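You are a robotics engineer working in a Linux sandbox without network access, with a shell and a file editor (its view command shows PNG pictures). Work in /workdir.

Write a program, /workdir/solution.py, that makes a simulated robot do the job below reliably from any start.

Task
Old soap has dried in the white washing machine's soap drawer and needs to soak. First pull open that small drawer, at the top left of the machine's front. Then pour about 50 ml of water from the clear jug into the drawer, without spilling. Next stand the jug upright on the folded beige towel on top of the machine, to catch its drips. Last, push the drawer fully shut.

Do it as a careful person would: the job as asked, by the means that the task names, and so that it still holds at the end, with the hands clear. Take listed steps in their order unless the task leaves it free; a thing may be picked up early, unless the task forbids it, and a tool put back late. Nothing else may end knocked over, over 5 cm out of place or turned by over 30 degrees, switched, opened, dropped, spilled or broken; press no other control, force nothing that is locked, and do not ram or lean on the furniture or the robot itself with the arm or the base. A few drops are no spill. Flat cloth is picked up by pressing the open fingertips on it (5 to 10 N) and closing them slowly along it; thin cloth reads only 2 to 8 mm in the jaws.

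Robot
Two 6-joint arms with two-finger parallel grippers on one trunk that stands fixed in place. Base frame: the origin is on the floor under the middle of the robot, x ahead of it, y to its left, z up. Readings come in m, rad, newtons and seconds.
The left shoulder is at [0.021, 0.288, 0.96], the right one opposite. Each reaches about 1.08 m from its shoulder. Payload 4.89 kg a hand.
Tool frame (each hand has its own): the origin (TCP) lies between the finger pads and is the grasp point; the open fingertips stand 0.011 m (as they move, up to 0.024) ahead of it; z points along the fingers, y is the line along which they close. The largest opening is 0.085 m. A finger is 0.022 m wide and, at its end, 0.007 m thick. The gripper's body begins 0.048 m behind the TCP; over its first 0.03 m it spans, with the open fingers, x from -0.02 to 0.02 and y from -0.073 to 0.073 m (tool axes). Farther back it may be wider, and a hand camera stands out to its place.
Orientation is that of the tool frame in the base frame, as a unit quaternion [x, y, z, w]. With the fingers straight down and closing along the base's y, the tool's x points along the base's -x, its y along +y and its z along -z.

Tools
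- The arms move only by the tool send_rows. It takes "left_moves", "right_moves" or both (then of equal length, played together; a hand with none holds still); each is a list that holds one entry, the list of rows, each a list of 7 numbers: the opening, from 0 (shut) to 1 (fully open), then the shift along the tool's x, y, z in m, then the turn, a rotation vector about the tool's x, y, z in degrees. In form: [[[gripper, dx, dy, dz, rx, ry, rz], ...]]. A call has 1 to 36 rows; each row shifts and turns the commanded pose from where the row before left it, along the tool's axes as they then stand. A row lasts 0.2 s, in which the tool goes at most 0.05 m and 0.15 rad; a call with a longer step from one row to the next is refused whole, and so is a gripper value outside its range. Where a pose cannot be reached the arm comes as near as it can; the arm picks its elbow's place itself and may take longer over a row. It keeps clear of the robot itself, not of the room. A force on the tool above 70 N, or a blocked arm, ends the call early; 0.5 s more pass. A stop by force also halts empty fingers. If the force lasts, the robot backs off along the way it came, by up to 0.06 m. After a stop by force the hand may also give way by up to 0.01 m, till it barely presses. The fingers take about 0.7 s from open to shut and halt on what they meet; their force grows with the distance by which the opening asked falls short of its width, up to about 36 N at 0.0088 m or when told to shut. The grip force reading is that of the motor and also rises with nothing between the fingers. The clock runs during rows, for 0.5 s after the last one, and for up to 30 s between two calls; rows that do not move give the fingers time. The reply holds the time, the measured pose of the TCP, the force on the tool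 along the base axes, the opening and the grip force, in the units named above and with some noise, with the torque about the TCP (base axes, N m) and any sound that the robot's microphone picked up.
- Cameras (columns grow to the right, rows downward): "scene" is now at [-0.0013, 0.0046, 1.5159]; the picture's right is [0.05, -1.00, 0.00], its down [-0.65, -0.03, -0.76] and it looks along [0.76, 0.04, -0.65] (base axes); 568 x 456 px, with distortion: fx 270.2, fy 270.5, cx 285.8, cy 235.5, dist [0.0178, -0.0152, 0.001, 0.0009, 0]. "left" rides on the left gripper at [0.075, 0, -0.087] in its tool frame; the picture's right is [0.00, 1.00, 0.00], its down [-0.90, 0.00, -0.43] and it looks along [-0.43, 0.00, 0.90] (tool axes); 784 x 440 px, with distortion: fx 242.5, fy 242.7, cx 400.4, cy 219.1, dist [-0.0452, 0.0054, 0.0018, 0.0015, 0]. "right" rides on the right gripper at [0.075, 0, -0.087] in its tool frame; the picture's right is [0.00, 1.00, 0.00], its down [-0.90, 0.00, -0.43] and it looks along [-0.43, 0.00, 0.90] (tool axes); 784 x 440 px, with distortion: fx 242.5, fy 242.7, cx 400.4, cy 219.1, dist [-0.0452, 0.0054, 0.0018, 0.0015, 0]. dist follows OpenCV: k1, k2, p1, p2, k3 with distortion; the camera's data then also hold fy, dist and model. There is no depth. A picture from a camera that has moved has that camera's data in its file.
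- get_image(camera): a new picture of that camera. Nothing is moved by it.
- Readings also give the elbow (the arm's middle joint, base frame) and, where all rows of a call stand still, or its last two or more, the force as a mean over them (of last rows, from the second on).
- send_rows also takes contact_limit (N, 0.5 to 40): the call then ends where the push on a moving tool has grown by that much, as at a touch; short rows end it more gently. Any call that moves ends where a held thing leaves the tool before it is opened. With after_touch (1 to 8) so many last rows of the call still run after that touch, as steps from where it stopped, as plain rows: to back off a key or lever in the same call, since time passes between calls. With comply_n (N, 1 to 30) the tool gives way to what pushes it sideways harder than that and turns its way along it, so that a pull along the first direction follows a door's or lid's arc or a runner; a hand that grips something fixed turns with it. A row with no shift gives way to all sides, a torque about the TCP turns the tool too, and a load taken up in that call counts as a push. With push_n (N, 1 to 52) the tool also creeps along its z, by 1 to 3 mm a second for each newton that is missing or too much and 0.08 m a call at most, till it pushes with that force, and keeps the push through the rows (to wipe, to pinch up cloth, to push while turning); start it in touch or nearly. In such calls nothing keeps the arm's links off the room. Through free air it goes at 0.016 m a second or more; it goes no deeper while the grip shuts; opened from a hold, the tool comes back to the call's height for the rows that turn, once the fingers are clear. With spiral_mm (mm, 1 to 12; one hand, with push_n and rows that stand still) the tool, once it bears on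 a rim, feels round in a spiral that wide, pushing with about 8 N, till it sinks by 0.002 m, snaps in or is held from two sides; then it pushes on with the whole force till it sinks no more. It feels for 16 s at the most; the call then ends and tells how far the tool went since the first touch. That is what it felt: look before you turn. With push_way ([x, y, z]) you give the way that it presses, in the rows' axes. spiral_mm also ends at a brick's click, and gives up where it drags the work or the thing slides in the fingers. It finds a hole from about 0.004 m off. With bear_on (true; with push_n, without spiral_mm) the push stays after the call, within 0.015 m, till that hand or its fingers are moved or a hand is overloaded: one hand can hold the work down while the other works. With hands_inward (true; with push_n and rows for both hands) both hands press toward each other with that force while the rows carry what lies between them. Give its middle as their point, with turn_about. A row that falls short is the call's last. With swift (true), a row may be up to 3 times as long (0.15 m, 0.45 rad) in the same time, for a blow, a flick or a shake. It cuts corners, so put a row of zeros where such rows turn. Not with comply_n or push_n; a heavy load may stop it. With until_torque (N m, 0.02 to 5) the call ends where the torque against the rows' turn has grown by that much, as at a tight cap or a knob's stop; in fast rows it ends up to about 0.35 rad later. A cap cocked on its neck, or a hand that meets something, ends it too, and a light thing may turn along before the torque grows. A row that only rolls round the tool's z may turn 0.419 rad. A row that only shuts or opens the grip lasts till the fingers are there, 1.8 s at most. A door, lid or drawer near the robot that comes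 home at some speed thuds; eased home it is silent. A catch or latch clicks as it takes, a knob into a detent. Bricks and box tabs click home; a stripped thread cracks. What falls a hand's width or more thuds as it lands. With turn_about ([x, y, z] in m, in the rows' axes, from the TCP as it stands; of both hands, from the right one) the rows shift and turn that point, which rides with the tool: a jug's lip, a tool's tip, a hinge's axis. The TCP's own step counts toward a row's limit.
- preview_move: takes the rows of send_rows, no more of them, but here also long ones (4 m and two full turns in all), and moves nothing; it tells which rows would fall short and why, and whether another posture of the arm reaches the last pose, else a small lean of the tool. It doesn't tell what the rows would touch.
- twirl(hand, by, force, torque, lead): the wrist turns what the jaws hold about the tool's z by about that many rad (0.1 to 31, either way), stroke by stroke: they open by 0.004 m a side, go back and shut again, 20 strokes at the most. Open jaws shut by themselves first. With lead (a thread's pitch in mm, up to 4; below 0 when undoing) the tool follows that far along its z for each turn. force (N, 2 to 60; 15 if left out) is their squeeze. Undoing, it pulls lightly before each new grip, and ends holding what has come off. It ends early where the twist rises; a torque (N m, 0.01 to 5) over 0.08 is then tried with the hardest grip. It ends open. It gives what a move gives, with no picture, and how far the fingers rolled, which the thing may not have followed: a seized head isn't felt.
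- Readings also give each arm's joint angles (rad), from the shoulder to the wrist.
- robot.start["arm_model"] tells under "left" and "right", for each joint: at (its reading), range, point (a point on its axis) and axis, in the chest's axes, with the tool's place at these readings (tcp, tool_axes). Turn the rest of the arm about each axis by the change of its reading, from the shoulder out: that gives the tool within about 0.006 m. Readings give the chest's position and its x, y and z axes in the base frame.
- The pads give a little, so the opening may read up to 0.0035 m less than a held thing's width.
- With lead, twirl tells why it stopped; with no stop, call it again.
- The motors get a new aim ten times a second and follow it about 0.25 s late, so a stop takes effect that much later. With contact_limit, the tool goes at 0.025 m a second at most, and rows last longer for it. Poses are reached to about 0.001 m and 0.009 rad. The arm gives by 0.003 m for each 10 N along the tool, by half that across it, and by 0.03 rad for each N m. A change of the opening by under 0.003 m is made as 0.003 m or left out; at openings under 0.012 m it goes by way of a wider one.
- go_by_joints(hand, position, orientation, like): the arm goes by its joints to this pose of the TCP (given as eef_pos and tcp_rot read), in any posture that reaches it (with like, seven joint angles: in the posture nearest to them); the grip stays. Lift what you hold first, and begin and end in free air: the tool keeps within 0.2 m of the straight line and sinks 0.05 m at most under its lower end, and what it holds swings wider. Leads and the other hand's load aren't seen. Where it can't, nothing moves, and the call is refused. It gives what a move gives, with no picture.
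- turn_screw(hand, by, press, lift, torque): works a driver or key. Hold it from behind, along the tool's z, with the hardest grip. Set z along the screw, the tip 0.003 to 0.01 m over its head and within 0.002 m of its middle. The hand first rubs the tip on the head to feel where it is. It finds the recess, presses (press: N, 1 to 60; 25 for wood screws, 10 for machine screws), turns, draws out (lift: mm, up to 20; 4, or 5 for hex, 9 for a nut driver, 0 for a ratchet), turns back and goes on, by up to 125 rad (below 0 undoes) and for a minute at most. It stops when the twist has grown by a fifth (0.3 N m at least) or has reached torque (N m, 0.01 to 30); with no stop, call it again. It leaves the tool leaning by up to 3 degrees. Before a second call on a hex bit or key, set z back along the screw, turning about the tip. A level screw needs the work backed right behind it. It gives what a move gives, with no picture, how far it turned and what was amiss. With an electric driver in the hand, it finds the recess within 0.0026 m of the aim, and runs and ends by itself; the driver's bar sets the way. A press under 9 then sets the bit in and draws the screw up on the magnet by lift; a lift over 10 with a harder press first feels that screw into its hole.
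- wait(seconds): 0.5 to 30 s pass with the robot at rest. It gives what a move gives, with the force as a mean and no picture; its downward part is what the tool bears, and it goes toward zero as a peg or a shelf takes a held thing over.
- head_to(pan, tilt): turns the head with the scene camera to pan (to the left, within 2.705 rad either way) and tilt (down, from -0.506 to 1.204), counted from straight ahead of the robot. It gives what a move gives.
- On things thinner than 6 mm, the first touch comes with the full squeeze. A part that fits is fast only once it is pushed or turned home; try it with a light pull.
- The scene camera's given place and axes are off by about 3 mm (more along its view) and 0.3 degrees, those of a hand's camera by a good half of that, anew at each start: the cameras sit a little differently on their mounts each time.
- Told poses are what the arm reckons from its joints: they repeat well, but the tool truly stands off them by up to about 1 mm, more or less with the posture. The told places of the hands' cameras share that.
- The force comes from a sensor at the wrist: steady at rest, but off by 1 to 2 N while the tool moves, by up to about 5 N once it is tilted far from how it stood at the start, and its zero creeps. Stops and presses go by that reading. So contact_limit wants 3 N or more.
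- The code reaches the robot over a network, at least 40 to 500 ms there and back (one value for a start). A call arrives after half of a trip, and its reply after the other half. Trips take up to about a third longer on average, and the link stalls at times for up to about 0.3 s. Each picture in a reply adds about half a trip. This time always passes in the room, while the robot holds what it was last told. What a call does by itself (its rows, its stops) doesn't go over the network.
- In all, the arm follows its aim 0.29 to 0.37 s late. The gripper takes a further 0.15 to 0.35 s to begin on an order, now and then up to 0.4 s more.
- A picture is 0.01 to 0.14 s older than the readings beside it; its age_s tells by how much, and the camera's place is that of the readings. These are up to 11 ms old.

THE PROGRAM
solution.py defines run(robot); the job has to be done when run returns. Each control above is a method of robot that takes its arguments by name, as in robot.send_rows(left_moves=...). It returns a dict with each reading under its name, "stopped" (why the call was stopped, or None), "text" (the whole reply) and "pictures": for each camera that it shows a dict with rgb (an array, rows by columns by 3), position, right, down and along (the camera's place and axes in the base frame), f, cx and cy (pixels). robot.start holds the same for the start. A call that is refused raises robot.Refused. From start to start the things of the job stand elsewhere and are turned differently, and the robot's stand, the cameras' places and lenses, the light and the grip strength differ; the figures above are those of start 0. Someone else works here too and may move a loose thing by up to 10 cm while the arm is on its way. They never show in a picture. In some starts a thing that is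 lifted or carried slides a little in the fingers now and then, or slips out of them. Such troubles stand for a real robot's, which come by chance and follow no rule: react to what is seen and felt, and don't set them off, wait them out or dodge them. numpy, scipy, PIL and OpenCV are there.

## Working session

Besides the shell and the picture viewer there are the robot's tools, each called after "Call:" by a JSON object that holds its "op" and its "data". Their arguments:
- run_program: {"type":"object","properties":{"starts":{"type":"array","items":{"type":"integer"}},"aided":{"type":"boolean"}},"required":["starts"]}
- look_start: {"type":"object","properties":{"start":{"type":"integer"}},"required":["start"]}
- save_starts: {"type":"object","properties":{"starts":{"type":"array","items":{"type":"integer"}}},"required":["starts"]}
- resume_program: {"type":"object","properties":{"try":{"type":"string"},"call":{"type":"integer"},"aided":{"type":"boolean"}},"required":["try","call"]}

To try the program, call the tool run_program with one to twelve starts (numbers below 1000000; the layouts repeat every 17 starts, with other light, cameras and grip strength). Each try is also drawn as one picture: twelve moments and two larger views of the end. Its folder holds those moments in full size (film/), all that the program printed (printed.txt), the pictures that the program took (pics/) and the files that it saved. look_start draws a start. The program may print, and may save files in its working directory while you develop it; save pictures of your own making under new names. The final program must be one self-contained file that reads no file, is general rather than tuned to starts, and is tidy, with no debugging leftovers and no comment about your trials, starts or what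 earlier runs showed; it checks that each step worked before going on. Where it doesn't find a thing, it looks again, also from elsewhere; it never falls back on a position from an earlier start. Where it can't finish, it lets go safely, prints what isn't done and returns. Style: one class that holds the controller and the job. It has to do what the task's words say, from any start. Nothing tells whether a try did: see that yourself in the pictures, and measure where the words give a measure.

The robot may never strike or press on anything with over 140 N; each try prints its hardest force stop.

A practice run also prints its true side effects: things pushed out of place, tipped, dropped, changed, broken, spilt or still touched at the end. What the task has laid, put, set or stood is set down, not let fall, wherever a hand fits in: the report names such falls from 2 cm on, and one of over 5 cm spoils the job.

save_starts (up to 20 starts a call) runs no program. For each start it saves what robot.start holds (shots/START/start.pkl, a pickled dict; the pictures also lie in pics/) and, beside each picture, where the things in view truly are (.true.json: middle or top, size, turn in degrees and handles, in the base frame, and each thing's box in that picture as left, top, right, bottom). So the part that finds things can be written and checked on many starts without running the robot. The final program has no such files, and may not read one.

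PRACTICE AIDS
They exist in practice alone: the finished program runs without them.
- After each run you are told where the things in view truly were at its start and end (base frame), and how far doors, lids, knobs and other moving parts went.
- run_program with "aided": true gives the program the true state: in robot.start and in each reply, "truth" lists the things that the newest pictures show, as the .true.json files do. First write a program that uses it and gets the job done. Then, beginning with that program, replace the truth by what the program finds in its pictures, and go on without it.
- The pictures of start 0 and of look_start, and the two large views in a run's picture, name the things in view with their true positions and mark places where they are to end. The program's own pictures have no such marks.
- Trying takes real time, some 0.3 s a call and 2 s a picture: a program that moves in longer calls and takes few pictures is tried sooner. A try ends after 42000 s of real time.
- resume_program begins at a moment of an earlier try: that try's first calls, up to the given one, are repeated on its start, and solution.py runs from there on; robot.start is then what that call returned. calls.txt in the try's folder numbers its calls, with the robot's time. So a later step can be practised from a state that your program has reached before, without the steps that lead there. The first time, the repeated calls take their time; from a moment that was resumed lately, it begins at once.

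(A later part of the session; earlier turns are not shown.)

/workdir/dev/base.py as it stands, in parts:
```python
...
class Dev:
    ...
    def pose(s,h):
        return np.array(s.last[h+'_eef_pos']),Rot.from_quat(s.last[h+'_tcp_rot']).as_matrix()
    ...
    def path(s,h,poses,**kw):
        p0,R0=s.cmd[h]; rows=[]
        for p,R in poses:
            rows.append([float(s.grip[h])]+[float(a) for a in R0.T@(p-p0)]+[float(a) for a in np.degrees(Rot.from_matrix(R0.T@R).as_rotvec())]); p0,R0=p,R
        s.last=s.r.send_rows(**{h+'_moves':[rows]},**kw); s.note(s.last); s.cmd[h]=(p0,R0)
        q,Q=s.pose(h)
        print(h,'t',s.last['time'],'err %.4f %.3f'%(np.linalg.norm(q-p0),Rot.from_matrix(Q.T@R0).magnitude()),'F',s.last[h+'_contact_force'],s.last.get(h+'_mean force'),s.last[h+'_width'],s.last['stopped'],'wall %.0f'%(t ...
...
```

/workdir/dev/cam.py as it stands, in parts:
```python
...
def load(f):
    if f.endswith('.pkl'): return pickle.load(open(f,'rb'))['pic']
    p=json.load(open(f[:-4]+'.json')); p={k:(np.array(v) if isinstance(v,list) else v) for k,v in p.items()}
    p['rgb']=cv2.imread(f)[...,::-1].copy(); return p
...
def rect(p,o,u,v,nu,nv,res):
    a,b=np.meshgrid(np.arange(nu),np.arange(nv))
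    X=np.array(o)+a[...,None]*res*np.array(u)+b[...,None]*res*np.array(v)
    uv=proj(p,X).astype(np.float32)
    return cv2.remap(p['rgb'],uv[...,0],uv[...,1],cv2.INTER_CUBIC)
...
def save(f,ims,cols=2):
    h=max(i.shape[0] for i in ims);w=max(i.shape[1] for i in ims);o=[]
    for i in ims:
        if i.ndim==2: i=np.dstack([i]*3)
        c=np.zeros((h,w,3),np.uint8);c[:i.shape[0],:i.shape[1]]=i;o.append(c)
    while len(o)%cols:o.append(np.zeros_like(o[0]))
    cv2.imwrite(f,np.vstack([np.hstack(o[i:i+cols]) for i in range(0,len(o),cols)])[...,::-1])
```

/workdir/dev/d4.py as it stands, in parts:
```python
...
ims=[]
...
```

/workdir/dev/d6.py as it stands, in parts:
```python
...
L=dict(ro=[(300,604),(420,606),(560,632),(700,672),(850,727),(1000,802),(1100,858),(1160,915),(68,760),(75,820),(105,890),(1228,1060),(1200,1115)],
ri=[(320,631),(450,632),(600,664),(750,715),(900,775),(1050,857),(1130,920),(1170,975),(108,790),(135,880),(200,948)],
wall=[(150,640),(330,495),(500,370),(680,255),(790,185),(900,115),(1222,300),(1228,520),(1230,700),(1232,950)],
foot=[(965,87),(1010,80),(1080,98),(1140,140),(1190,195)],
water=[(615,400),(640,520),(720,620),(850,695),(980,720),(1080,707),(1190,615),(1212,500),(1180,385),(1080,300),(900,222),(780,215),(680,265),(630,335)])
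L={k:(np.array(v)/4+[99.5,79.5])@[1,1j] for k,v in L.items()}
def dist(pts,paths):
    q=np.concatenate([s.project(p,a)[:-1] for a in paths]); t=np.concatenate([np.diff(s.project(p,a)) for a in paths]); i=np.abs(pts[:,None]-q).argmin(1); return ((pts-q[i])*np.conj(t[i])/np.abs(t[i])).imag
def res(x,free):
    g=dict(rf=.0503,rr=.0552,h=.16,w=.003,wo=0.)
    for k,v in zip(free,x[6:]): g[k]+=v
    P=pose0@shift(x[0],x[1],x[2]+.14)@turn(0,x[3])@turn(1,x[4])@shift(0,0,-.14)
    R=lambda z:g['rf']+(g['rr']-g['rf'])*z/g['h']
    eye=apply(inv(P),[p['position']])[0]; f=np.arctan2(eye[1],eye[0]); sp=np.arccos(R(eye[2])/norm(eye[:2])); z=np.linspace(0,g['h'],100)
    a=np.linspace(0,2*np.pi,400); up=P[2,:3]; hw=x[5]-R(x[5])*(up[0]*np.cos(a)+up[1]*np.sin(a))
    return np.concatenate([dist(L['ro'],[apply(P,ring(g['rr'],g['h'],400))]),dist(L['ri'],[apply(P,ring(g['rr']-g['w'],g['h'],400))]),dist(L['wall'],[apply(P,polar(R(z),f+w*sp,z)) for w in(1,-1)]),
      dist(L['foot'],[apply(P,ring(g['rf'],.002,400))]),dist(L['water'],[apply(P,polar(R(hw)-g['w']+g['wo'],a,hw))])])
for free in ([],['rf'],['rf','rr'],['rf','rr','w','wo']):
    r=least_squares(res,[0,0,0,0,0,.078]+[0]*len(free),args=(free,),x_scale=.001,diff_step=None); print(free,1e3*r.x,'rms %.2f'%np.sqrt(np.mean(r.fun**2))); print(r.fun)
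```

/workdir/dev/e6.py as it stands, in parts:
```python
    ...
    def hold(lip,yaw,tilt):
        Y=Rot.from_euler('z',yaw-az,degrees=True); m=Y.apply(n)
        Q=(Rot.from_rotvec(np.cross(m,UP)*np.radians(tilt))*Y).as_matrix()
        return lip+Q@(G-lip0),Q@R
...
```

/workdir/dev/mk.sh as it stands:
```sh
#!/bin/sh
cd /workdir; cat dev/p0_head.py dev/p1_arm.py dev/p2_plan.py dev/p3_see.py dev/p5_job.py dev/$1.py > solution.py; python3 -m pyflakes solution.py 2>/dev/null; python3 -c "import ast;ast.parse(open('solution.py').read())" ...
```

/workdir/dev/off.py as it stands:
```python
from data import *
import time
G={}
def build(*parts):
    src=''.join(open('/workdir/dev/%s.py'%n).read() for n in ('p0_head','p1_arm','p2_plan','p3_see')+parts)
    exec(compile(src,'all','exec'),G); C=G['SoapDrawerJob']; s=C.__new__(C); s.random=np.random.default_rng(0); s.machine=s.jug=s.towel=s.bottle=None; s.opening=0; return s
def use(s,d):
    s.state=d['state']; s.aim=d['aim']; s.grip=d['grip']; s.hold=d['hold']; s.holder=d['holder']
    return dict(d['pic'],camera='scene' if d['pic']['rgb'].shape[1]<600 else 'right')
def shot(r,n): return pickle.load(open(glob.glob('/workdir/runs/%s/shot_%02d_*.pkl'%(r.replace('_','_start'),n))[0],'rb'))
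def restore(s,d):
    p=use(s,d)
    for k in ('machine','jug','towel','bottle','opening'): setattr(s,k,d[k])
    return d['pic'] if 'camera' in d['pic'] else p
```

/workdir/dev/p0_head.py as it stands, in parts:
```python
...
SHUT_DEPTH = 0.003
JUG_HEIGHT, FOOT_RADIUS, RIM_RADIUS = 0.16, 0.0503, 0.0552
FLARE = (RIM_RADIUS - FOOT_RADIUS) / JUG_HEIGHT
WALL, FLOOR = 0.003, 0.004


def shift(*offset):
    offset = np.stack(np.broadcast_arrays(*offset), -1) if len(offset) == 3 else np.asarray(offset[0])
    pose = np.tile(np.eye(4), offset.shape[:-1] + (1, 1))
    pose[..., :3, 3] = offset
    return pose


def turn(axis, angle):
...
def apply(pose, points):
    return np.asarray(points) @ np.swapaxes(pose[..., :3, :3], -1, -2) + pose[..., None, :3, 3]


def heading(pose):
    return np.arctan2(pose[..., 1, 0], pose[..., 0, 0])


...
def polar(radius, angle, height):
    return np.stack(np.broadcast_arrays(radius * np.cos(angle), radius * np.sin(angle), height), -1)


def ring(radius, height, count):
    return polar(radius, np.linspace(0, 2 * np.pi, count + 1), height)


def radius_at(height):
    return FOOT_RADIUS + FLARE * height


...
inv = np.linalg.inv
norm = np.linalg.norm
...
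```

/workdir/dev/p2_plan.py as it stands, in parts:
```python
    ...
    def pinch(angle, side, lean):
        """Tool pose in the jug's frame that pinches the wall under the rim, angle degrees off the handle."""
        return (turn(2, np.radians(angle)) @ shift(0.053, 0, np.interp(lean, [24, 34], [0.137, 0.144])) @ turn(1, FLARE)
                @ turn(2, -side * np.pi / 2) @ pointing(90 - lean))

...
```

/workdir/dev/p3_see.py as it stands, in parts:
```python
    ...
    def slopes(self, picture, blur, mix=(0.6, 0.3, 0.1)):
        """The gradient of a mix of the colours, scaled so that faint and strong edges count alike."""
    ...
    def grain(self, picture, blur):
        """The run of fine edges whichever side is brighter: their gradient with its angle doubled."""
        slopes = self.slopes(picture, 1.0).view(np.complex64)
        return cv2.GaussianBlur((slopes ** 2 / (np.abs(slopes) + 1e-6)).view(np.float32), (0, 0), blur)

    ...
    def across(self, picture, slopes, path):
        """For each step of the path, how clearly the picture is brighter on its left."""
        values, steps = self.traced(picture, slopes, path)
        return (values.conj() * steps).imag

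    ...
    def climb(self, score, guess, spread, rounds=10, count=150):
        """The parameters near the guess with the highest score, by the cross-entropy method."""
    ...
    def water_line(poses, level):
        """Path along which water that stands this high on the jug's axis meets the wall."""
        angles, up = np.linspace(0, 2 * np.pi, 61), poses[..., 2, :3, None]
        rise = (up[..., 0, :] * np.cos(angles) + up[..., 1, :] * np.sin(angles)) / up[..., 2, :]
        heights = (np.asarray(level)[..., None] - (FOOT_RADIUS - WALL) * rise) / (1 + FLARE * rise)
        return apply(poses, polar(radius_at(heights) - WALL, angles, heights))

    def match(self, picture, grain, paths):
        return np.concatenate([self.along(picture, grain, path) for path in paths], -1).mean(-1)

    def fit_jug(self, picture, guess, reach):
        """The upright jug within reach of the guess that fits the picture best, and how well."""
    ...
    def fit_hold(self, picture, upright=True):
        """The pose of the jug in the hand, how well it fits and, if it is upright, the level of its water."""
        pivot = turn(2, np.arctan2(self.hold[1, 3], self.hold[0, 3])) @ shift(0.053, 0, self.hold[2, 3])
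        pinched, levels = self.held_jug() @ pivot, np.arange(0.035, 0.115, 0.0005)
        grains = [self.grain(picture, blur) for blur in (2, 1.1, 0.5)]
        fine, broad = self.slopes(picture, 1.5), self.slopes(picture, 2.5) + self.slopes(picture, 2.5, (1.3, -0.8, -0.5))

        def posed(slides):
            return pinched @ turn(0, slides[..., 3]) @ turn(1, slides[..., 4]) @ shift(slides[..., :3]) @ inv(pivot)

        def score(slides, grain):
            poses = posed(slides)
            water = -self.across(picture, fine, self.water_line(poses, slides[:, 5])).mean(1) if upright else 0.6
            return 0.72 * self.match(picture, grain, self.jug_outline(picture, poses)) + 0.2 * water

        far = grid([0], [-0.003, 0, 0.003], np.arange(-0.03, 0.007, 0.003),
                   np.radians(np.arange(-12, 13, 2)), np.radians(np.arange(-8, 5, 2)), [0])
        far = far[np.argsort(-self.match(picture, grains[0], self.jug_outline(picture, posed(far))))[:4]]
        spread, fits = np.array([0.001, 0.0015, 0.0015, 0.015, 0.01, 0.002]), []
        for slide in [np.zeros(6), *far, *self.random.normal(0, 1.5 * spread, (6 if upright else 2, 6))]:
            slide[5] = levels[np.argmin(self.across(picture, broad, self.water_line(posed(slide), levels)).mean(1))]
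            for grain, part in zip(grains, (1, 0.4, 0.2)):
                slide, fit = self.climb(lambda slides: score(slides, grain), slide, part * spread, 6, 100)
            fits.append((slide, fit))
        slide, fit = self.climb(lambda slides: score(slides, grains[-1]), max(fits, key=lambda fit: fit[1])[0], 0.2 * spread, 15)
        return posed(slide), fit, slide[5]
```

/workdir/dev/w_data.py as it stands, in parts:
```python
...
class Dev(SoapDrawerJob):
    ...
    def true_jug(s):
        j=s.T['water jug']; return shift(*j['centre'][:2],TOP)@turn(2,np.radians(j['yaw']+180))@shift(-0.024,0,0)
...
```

```bash
cd /workdir/dev; python3 - <<'E'
s=open('d6.py').read()
s=s.replace("wo=0.)","wo=0.,a=0.,sg=.5,ph=0.)").replace("ring(g['rr'],g['h'],400)","polar(g['rr']+b,a,g['h'])").replace("ring(g['rr']-g['w'],g['h'],400)","polar(g['rr']-g['w']+b,a,g['h'])")
s=s.replace("    return np.concatenate([dist(L['ro']","    b=g['a']*np.exp(-.5*((a-np.pi-g['ph'])/g['sg'])**2)\n    return np.concatenate([dist(L['ro']")
s=s.replace("([],['rf'],['rf','rr'],['rf','rr','w','wo'])","(['rf','rr','a'],['rf','rr','a','sg','ph'],['rf','rr','a','sg','ph','w','wo'])")
s+="print(np.degrees(np.arctan2(*apply(inv(pose0),[p['position']])[0,1::-1])),np.degrees(np.arctan2(s.hold[1,3],s.hold[0,3])))\n"
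open('d6.py','w').write(s)
E
OMP_NUM_THREADS=1 python3 d6.py; cd ..; python3 - <<'E'
import sys; sys.path.insert(0,'dev')
from off import *
s=build('p5_job'); ims=[]
for r,n in (('013_20',8),('013_19',8),('013_31',8),('013_23',7),('013_31',6),('013_19',6)):
    d=shot(r,n); p=restore(s,d); pose,sc=s.fit_jug(p,s.jug,0.04); J=shift(pose[:3,3])@turn(2,heading(true_jug(d['truth'])))
    im=rect(p,apply(J,[[-.075,.075,.16]])[0],J[:3,0],-J[:3,1],600,600,.00025); lab=cv2.cvtColor(im,cv2.COLOR_RGB2LAB); lab[...,0]=cv2.createCLAHE(3,(4,4)).apply(lab[...,0]); im=cv2.cvtColor(lab,cv2.COLOR_LAB2RGB)
    for a in np.arange(0,6.28,.1745): cv2.circle(im,(int(300+220.8*np.cos(a)),int(300+220.8*np.sin(a))),1,(255,0,0),-1)
    ims.append(im)
save('/tmp/a.png',ims,3)
E
```

```text
['rf', 'rr', 'a'] [ -0.5  -1.7   0.4  28.2 -20.4  76.8  -1.1   0.4  -0.1] rms 1.51
[ 0.6  0.7 -0.7 -1.7 -1.8 -1.7  0.8  0.3 -2.3 -0.1  3.3  0.2 -1.1  2.2  2.7  0.8 -1.2 -1.   0.2  0.9  0.  -2.2  0.8  0.6 -2.2  0.4  0.9 -1.4 -2.6 -3.6  2.7  0.8  0.  -0.9 -0.6  1.3  1.3 -0.1 -0.5
  0.8  0.5 -0.1 -0.5 -0.   1.   0.2  0.1  2.7 -0.8  0.3  3.2  2.6  1.4]
['rf', 'rr', 'a', 'sg', 'ph'] [  -0.5   -1.7    0.5   31.1  -18.1   77.    -1.6    0.6   -2.2 -477.9  357.2] rms 1.39
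[ 0.2  0.6 -0.6 -1.5 -1.5 -1.5  0.9  0.3 -0.  -1.2  2.6 -0.3 -1.5  1.8  2.6  0.9 -1.  -0.7  0.3  1.  -0.1 -0.   0.1  0.2 -3.3 -0.4  0.5 -1.6 -2.6 -3.4  2.3  0.7  0.  -0.6 -0.5  1.3  1.4 -0.  -0.3
  0.6  0.4 -0.1 -0.4  0.1  1.1  0.4  0.3  2.8 -0.7  0.3  3.1  2.4  1.2]
['rf', 'rr', 'a', 'sg', 'ph', 'w', 'wo'] [  -3.8    3.6    2.9   31.5  -17.4   81.3   -6.5   -2.5   -1.7 -404.5  403.8   -0.6    1.1] rms 1.04
[ 0.6  1.  -0.1 -1.  -1.  -1.   1.4  0.7  0.   0.   2.3 -0.  -1.4  1.   2.   0.4 -1.4 -1.1 -0.1  0.4 -0.7 -0.  -0.9 -0.5 -3.1  0.3  1.7  0.1 -0.7 -1.1  0.2 -0.9 -1.1 -1.1 -0.2  1.   0.5 -0.8 -0.5
 -0.3 -0.1 -0.3 -0.6 -0.1  0.8 -0.2 -0.7  1.7 -2.  -1.2  1.6  0.9 -0. ]
121.53619471738831 61.02388647584479
```

View /tmp/a.png

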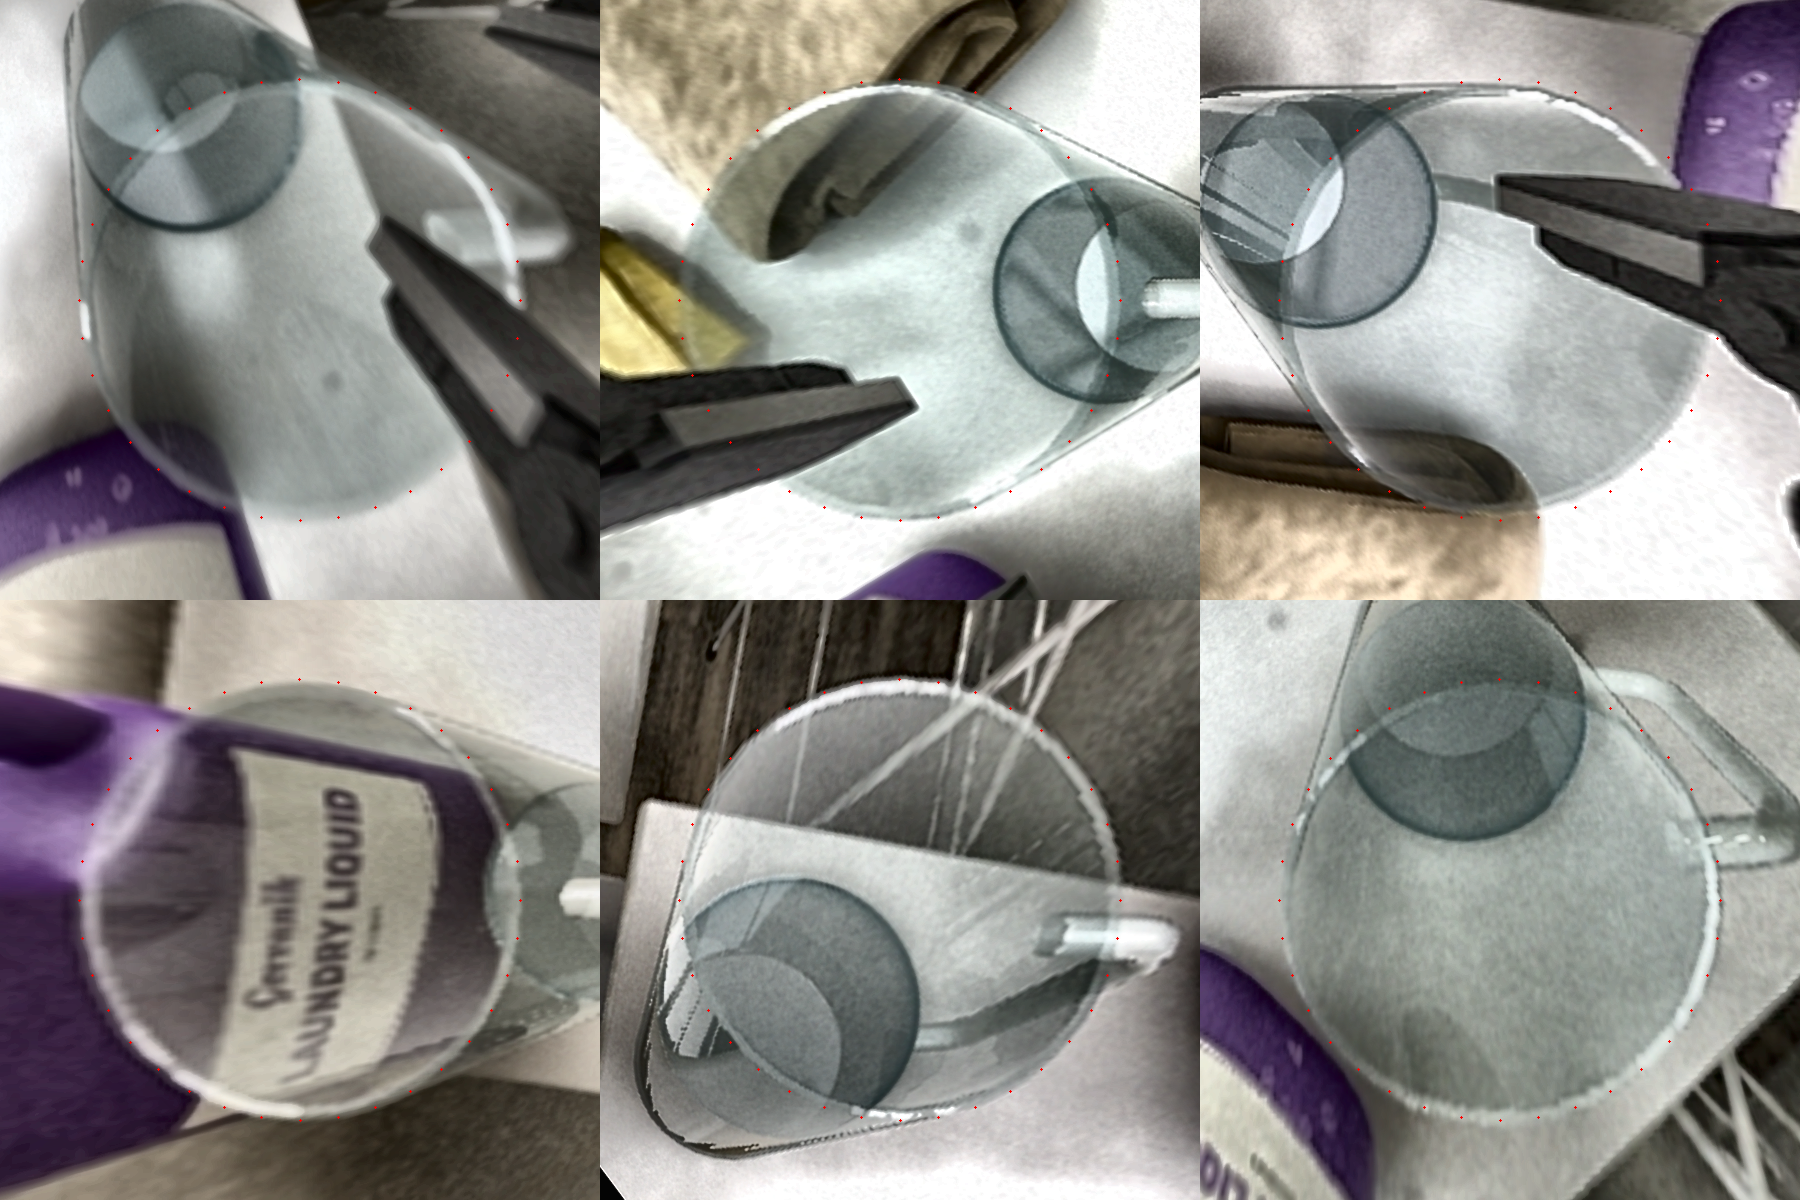

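```bash
cd /workdir; python3 - <<'E'
import sys; sys.path.insert(0,'dev')
from off import *
s=build('p5_job'); ims=[]
for f in ('007_start0/shot_lup0','008_start0/shot_g'):
    d=pickle.load(open('runs/'+f+'.pkl','rb')); p=d['pic']; print(d.keys()); T=d['truth']; T=T if isinstance(T,dict) else {t['name']:t for t in T}; j=T['water jug']; print(j,p['position'])
    J=true_jug(T); c=J[:3,3]; v=c-p['position']; v[2]=0; v/=norm(v); u=np.cross(v,Z)
    im=rect(p,c-u*.09+Z*.21,u,-Z,720,1000,.00025); lab=cv2.cvtColor(im,cv2.COLOR_RGB2LAB); lab[...,0]=cv2.createCLAHE(3,(4,4)).apply(lab[...,0]); im=cv2.cvtColor(lab,cv2.COLOR_LAB2RGB)
    ims.append(im)
save('/tmp/a.png',ims,2)
E
```

```text
dict_keys(['pic', 'truth', 'last'])
{'name': 'water jug', 'centre': [0.554, 0.196, 0.96], 'size': [0.155, 0.107, 0.16], 'yaw': -147.0, 'tilt': 0, 'foot_top_z': [0.88, 1.041]} [0.3633 0.4551 0.9841]
dict_keys(['pic', 'truth', 'last'])
{'name': 'water jug', 'centre': [0.554, 0.196, 0.961], 'size': [0.155, 0.107, 0.16], 'yaw': -147.0, 'tilt': 1, 'foot_top_z': [0.88, 1.042]} [0.3278 0.3824 0.9634]
```

View /tmp/a.png

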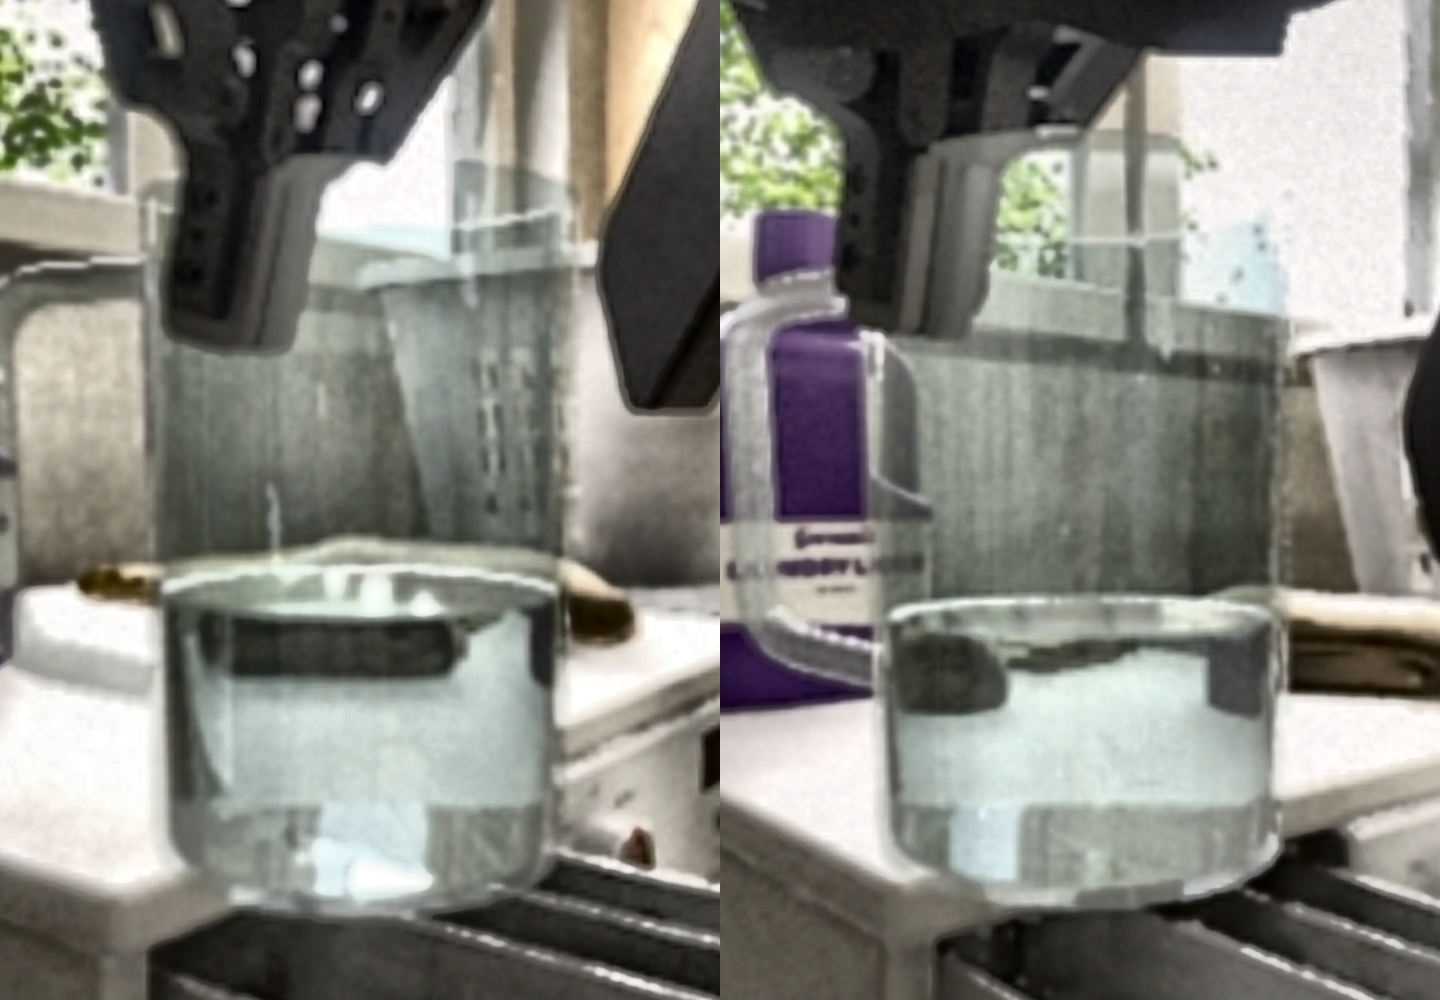

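```bash
cd /workdir/dev; cat > c1.py <<'E'
from off import *
s=build('p5_job'); np.set_printoptions(precision=1,suppress=True,linewidth=200)
def paths(p,P,rf,rr,w,wo,lv,fz=0.002):
    c=lambda a:a[:,None]
    R=lambda z:c(rf)+c(rr-rf)*z/.16
    eye=apply(inv(P),[p['position']])[:,0]; f=c(np.arctan2(eye[:,1],eye[:,0])); sp=np.arccos(np.minimum(R(c(eye[:,2]))/c(norm(eye[:,:2],axis=1)),1))
    out=[polar(c(rf),f+sp*np.linspace(-1,1,21),fz)]
    for ins,z in ((0*w,np.linspace(.01,.16,19)),(w,np.linspace(.09,.16,10))):
        out+=[polar(R(z)-c(ins),f+k*sp,z) for k in (1,-1)]; out.append(polar(c(rr-ins),np.linspace(0,2*np.pi,45),.16))
    a=np.linspace(0,2*np.pi,61); up=P[:,2,:3]; h=c(lv)-R(c(lv))*(c(up[:,0])*np.cos(a)+c(up[:,1])*np.sin(a))
    return [apply(P,q) for q in out],apply(P,polar(R(h)-c(wo),a,h))
items=[]
for r in sorted(glob.glob('/workdir/runs/013_*')):
    g=sorted(glob.glob(r+'/shot*gauge*'))
    if g: items+=[g[0],g[-1]]
for f in items[int(sys.argv[1])::2]:
    d=pickle.load(open(f,'rb')); p=restore(s,d); pose,sc,lv=s.fit_hold(p)
    pivot = turn(2, np.arctan2(s.hold[1, 3], s.hold[0, 3])) @ shift(0.053, 0, s.hold[2, 3])
    grains = [s.grain(p, blur) for blur in (1.6, 1.0, 0.5)]; fine=s.slopes(p,1.2)
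    def parts(x,g):
        P=pose@pivot@turn(0,x[:,3])@turn(1,x[:,4])@shift(x[:,:3])@inv(pivot); o,wl=paths(p,P,x[:,7]-x[:,6],x[:,7],x[:,8],x[:,9],x[:,5])
        return s.match(p,g,o),-s.across(p,fine,wl).mean(1)
    def score(x,g): u,v=parts(x,g); return .72*u+.25*v
    fits=[]
    sp=np.array([.001,.0015,.0015,.012,.01,.0015,.0007,.0007,.0002,.0005])
    for k in range(8):
        x=np.array([0,0,0,0,0,lv,.0052,.0543,.003,.0025])+sp*s.random.normal(size=10)*(k>0)
        for g,part in zip(grains,(1,.4,.2)): x,fit=s.climb(lambda x:score(x,g),x,part*sp,14,400)
        fits.append((fit,x))
    fit,x=max(fits,key=lambda a:a[0]); u,v=parts(x[None],g)
    print(f.split('start')[1][:10],'old %.2f %.1f new %.2f (%.2f %.2f)'%(sc,1e3*lv,.72*u[0]+.2*v[0],u[0],v[0]),1e3*x,flush=True)
E
export OMP_NUM_THREADS=1; time (python3 c1.py 0 > /tmp/o0 & python3 c1.py 1 > /tmp/o1; wait); sort /tmp/o0 /tmp/o1
```

```text
19/shot_12 old 0.56 75.6 new 0.62 (0.60 0.93) [  1.4   4.2   1.9 -16.4  -1.9  77.3   4.6  52.8   3.8   1.6]
19/shot_18 old 0.57 70.3 new 0.65 (0.64 0.93) [  1.3   4.    1.6 -21.2   4.4  71.6   2.7  52.1   3.4   1.8]
20/shot_13 old 0.49 75.9 new 0.60 (0.58 0.95) [  6.7  10.8   4.  -24.1  31.3  83.8   1.7  45.6   3.4   0.4]
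20/shot_21 old 0.53 67.0 new 0.61 (0.65 0.73) [ -4.1  -3.   -1.6  22.8 -22.7  67.3   6.1  56.   -0.    2.5]
21/shot_12 old 0.47 80.6 new 0.52 (0.49 0.82) [ -2.5  -3.   -2.7 -16.1  12.6  75.9   4.1  56.5   2.5   1.1]
21/shot_18 old 0.49 74.8 new 0.54 (0.53 0.78) [  5.1  10.    6.1 -23.9  -9.1  81.7   6.5  48.7   3.    0.1]
22/shot_12 old 0.56 62.4 new 0.66 (0.64 1.00) [ 0.8 -2.6 -1.4 39.1  7.2 63.5  6.  54.6  0.   1.6]
22/shot_18 old 0.56 57.1 new 0.59 (0.56 0.94) [ 2.   3.1  1.6  1.6 -0.8 60.1  6.4 53.5  2.9  1.7]
23/shot_14 old 0.57 67.3 new 0.64 (0.58 1.11) [ 1.1  2.5  0.4  3.7  2.  69.6  6.5 54.   3.   1.7]
23/shot_20 old 0.53 62.0 new 0.59 (0.53 1.03) [ 1.1  3.1  0.6  4.9 -1.2 65.1  6.9 53.5  2.8  1.1]
25/shot_12 old 0.52 74.0 new 0.58 (0.56 0.89) [ 1.6  3.3  1.1 -1.1  7.3 76.3  5.2 52.9  2.9  1.3]
25/shot_23 old 0.47 65.8 new 0.52 (0.56 0.57) [ -0.   -0.8   0.9 -12.8 -10.2  63.8   8.6  55.6   3.    1.6]
26/shot_13 old 0.49 80.7 new 0.58 (0.55 0.95) [  1.5   5.    3.2 -39.6 -11.4  81.9   6.1  52.4   2.7   1.1]
26/shot_15 old 0.50 80.8 new 0.59 (0.55 0.98) [  2.9   5.3   2.1 -23.6   2.7  83.8   7.1  50.1   0.1  -1.1]
27/shot_12 old 0.62 76.7 new 0.62 (0.61 0.89) [ 0.1  1.1  0.5 -9.2  3.  75.3  3.5 54.1  3.1  1.5]
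27/shot_23 old 0.55 69.2 new 0.66 (0.65 0.93) [ 2.5  1.3 -0.5 18.6 14.3 72.   4.9 52.1  0.   0.9]
28/shot_12 old 0.59 72.0 new 0.62 (0.57 1.08) [  0.2   1.    0.6 -12.8   3.3  71.2   3.5  54.3   3.2   2.6]
28/shot_18 old 0.59 66.4 new 0.59 (0.51 1.11) [ 0.9  2.3  0.5 -5.9  6.2 67.4  5.  53.9  3.2  2.3]
29/shot_18 old 0.49 82.0 new 0.57 (0.57 0.80) [  4.4   9.1   4.3 -13.8  -3.8  88.2   4.8  47.3   1.2  -1. ]
29/shot_28 old 0.48 75.6 new 0.56 (0.54 0.85) [  2.8   7.7   5.5 -35.  -13.9  78.7   3.8  49.6   3.1   0.5]
31/shot_17 old 0.57 84.8 new 0.67 (0.68 0.90) [ 0.6  1.4  0.5 -4.9  2.6 83.8  4.4 54.4  3.2  1.4]
31/shot_23 old 0.59 79.1 new 0.66 (0.66 0.95) [ 2.5  5.   1.7 -5.1  7.8 82.1  5.2 52.1  3.   1.4]
real	0m32.167s
user	1m3.239s
sys	0m0.443s
```

```bash
cd /workdir/dev; cat > sub.py <<'E'
def sub(f,a,b):
    f='/workdir/dev/'+f; s=open(f).read(); assert s.count(a)==1,(f,a,s.count(a)); open(f,'w').write(s.replace(a,b))
E
python3 - <<'E'
from sub import sub
sub('p0_head.py','0.16, 0.0503, 0.0552','0.16, 0.0485, 0.0537')
sub('p3_see.py','polar(radius_at(heights) - WALL, angles, heights)','polar(radius_at(heights) - WALL / 2, angles, heights)')
sub('p3_see.py','shift(0.053, 0, self.hold[2, 3])','shift(PINCH_RADIUS, 0, self.hold[2, 3])')
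sub('p2_plan.py','shift(0.053, 0, np','shift(PINCH_RADIUS, 0, np')
sub('p0_head.py','WALL, FLOOR = 0.003, 0.004','WALL, FLOOR = 0.003, 0.004\nPINCH_RADIUS = 0.0515')
E
cat > c2.py <<'E'
from off import *
s=build('p5_job'); np.set_printoptions(precision=0,suppress=True,linewidth=200)
for r in sorted(glob.glob('/workdir/runs/%s_*'%sys.argv[2]))[int(sys.argv[1])::2]:
    o=''; last=None; t0=time.time(); k=0
    for f in sorted(glob.glob(r+'/shot*')):
        tag=f.split('_')[-2]
        if tag not in('gauge','checkhold','tip') or (tag=='gauge' and last=='gauge'): last=tag; continue
        last=tag; d=pickle.load(open(f,'rb')); p=restore(s,d); pose,sc,lv=s.fit_hold(p,tag!='tip'); j=d['truth']['water jug']; k+=1
        e=1e3*(apply(pose,[[0.024,0,0.08]])[0]-j['centre'])
        o+='\n   %s %s sc %.2f %s e %s tilt %.1f/%d'%(f.split('shot_')[1][:2],tag[0],sc,'lv %.1f'%(1e3*lv) if tag!='tip' else '       ',e,np.degrees(np.arccos(pose[2,2])),j['tilt'])
    print(r.split('start')[1],'%.1fs'%((time.time()-t0)/max(k,1)),o,flush=True)
E
export OMP_NUM_THREADS=1; python3 c2.py 0 013 > /tmp/o0 & python3 c2.py 1 013 > /tmp/o1; wait; paste /tmp/o0 /tmp/o1 | column -t -s$'\t'
```

```text
bash: column: command not found
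```

```bash
paste /tmp/o0 /tmp/o1 | expand -t 60
```

```text
19 0.6s                                                     20 0.6s 
   10 c sc 0.62 lv 74.9 e [-2. -1.  4.] tilt 1.1/0             10 c sc 0.63 lv 76.3 e [ 2. -0.  4.] tilt 1.0/1
   11 c sc 0.61 lv 76.7 e [-4. -1.  3.] tilt 0.4/0             11 c sc 0.58 lv 78.8 e [-1. -1.  4.] tilt 0.5/0
   12 g sc 0.61 lv 76.6 e [-3. -1.  3.] tilt 0.4/0             12 c sc 0.56 lv 78.8 e [-1. -0.  4.] tilt 1.5/2
   15 t sc 0.61         e [-4. -3.  2.] tilt 49.1/49           13 g sc 0.57 lv 78.8 e [-1. -1.  4.] tilt 1.5/2
   16 g sc 0.61 lv 69.6 e [-2. -2.  4.] tilt 2.4/2             18 t sc 0.61         e [-1. -4.  2.] tilt 48.8/49
   19 c sc 0.47 lv 68.6 e [-1. -2.  3.] tilt 2.2/0             19 g sc 0.60 lv 74.1 e [-0. -1.  4.] tilt 0.6/1
21 0.6s                                                        22 c sc 0.58 lv 72.7 e [0. 1. 5.] tilt 2.4/3
   10 c sc 0.57 lv 81.2 e [-4. -1.  2.] tilt 0.7/1          22 0.6s 
   11 c sc 0.51 lv 81.7 e [-3.  3.  3.] tilt 0.3/0             10 c sc 0.62 lv 63.2 e [-1. -1. -1.] tilt 0.8/1
   12 g sc 0.51 lv 81.7 e [-3.  3.  3.] tilt 0.3/0             11 c sc 0.59 lv 64.0 e [-2.  1. -1.] tilt 0.5/0
   15 t sc 0.54         e [-5. -1.  4.] tilt 48.4/49           12 g sc 0.59 lv 64.2 e [-2.  1. -1.] tilt 0.5/0
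   16 g sc 0.53 lv 76.0 e [-4.  1.  3.] tilt 0.7/1             15 t sc 0.54         e [-2.  2.  1.] tilt 54.5/55
   19 c sc 0.55 lv 73.2 e [-3. -1.  2.] tilt 6.1/5             16 g sc 0.57 lv 58.5 e [-2.  1. -1.] tilt 0.3/1
23 0.6s                                                        19 c sc 0.45 lv 58.5 e [-1.  1. -1.] tilt 0.6/0
   10 c sc 0.51 lv 65.3 e [-0. -3.  0.] tilt 1.0/0          24 0.0s 
   11 c sc 0.64 lv 68.1 e [-4. -0.  1.] tilt 0.7/0          26 0.7s 
   13 c sc 0.60 lv 68.7 e [-5.  0.  0.] tilt 0.3/0             10 c sc 0.52 lv 116.6 e [-7. -5.  4.] tilt 0.6/1
   14 g sc 0.59 lv 68.7 e [-5.  0.  0.] tilt 0.3/0             11 c sc 0.66 lv 79.9 e [-7. -0.  3.] tilt 11.7/12
   17 t sc 0.52         e [-4.  0. -0.] tilt 52.9/53           12 c sc 0.55 lv 79.9 e [-6. -0.  4.] tilt 0.1/0
   18 g sc 0.58 lv 63.5 e [-4. -0.  1.] tilt 0.2/1             13 g sc 0.54 lv 80.0 e [-6. -1.  4.] tilt 0.5/0
   21 c sc 0.60 lv 62.6 e [-4.  1.  1.] tilt 0.5/0          28 0.6s 
   23 c sc 0.61 lv 63.0 e [-4.  1.  1.] tilt 0.8/0             10 c sc 0.47 lv 80.1 e [-3. -5.  0.] tilt 1.5/1
25 0.6s                                                        11 c sc 0.58 lv 72.9 e [-6. -1.  0.] tilt 0.9/1
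   10 c sc 0.73 lv 72.7 e [ 2. -0.  2.] tilt 3.0/3             12 g sc 0.57 lv 72.9 e [-6. -1.  0.] tilt 0.9/1
   11 c sc 0.56 lv 75.6 e [-0. -2.  1.] tilt 0.8/0             15 t sc 0.54         e [-6. -1. -1.] tilt 50.6/51
   12 g sc 0.56 lv 75.4 e [-0. -2.  1.] tilt 0.7/0             16 g sc 0.57 lv 67.4 e [-6. -2.  1.] tilt 1.4/2
   15 t sc 0.60         e [ 0. -3.  1.] tilt 48.6/49           19 c sc 0.51 lv 64.9 e [-6. -2.  1.] tilt 1.4/1
   16 g sc 0.54 lv 70.5 e [-0. -2.  1.] tilt 5.3/6          31 0.6s 
   19 c sc 0.51 lv 70.5 e [-1. -3.  1.] tilt 0.2/1             10 c sc 0.65 lv 84.4 e [-1. -0.  3.] tilt 1.4/1
   20 t sc 0.61         e [ 1. -2.  0.] tilt 48.4/49           15 c sc 0.69 lv 85.4 e [-4.  0.  3.] tilt 0.5/1
   21 g sc 0.50 lv 67.0 e [-0. -2.  1.] tilt 3.2/4             16 c sc 0.63 lv 85.6 e [-3.  0.  3.] tilt 0.3/0
   24 c sc 0.64 lv 64.9 e [ 1. -3.  2.] tilt 1.9/1             17 g sc 0.64 lv 85.6 e [-3.  0.  3.] tilt 0.3/0
   26 c sc 0.60 lv 63.9 e [ 2. -4.  2.] tilt 1.7/0             20 t sc 0.66         e [-3. -1.  4.] tilt 47.3/47
27 0.6s                                                        21 g sc 0.66 lv 80.4 e [-3.  0.  3.] tilt 0.3/1
   10 c sc 0.52 lv 55.0 e [-1. -0.  0.] tilt 2.3/1             24 c sc 0.58 lv 79.3 e [-2.  2.  4.] tilt 1.7/1
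   11 c sc 0.59 lv 77.6 e [-2.  1.  1.] tilt 2.6/2          
   12 g sc 0.60 lv 77.4 e [-2.  1.  1.] tilt 2.7/2          
   15 t sc 0.57         e [-3.  0.  2.] tilt 48.7/49        
   16 g sc 0.65 lv 73.0 e [-3.  1.  0.] tilt 5.0/5          
   19 c sc 0.63 lv 73.1 e [-3. -0.  1.] tilt 0.2/0          
   20 t sc 0.59         e [-2.  0.  2.] tilt 51.3/52        
   21 g sc 0.63 lv 70.6 e [-3.  0.  0.] tilt 1.0/1          
   24 c sc 0.54 lv 71.0 e [-2. -0.  1.] tilt 0.4/0          
29 0.6s                                                     
   10 c sc 0.54 lv 85.2 e [ 2. -1. -2.] tilt 1.5/1          
   11 c sc 0.67 lv 83.3 e [-2.  0. -1.] tilt 1.1/1          
   16 c sc 0.60 lv 80.9 e [ 0. -2. -2.] tilt 1.6/1          
   17 c sc 0.52 lv 83.2 e [-3.  1. -2.] tilt 2.6/1          
   18 g sc 0.51 lv 83.5 e [-4.  1. -2.] tilt 2.6/1          
   21 t sc 0.53         e [-4.  2.  2.] tilt 48.4/49        
   22 g sc 0.51 lv 77.3 e [-3.  2. -1.] tilt 1.7/1          
   25 t sc 0.56         e [-4.  2.  2.] tilt 51.7/52        
   26 g sc 0.52 lv 75.4 e [-3.  1. -2.] tilt 0.2/1          
   29 c sc 0.51 lv 73.3 e [-3.  2. -1.] tilt 1.9/1          
```

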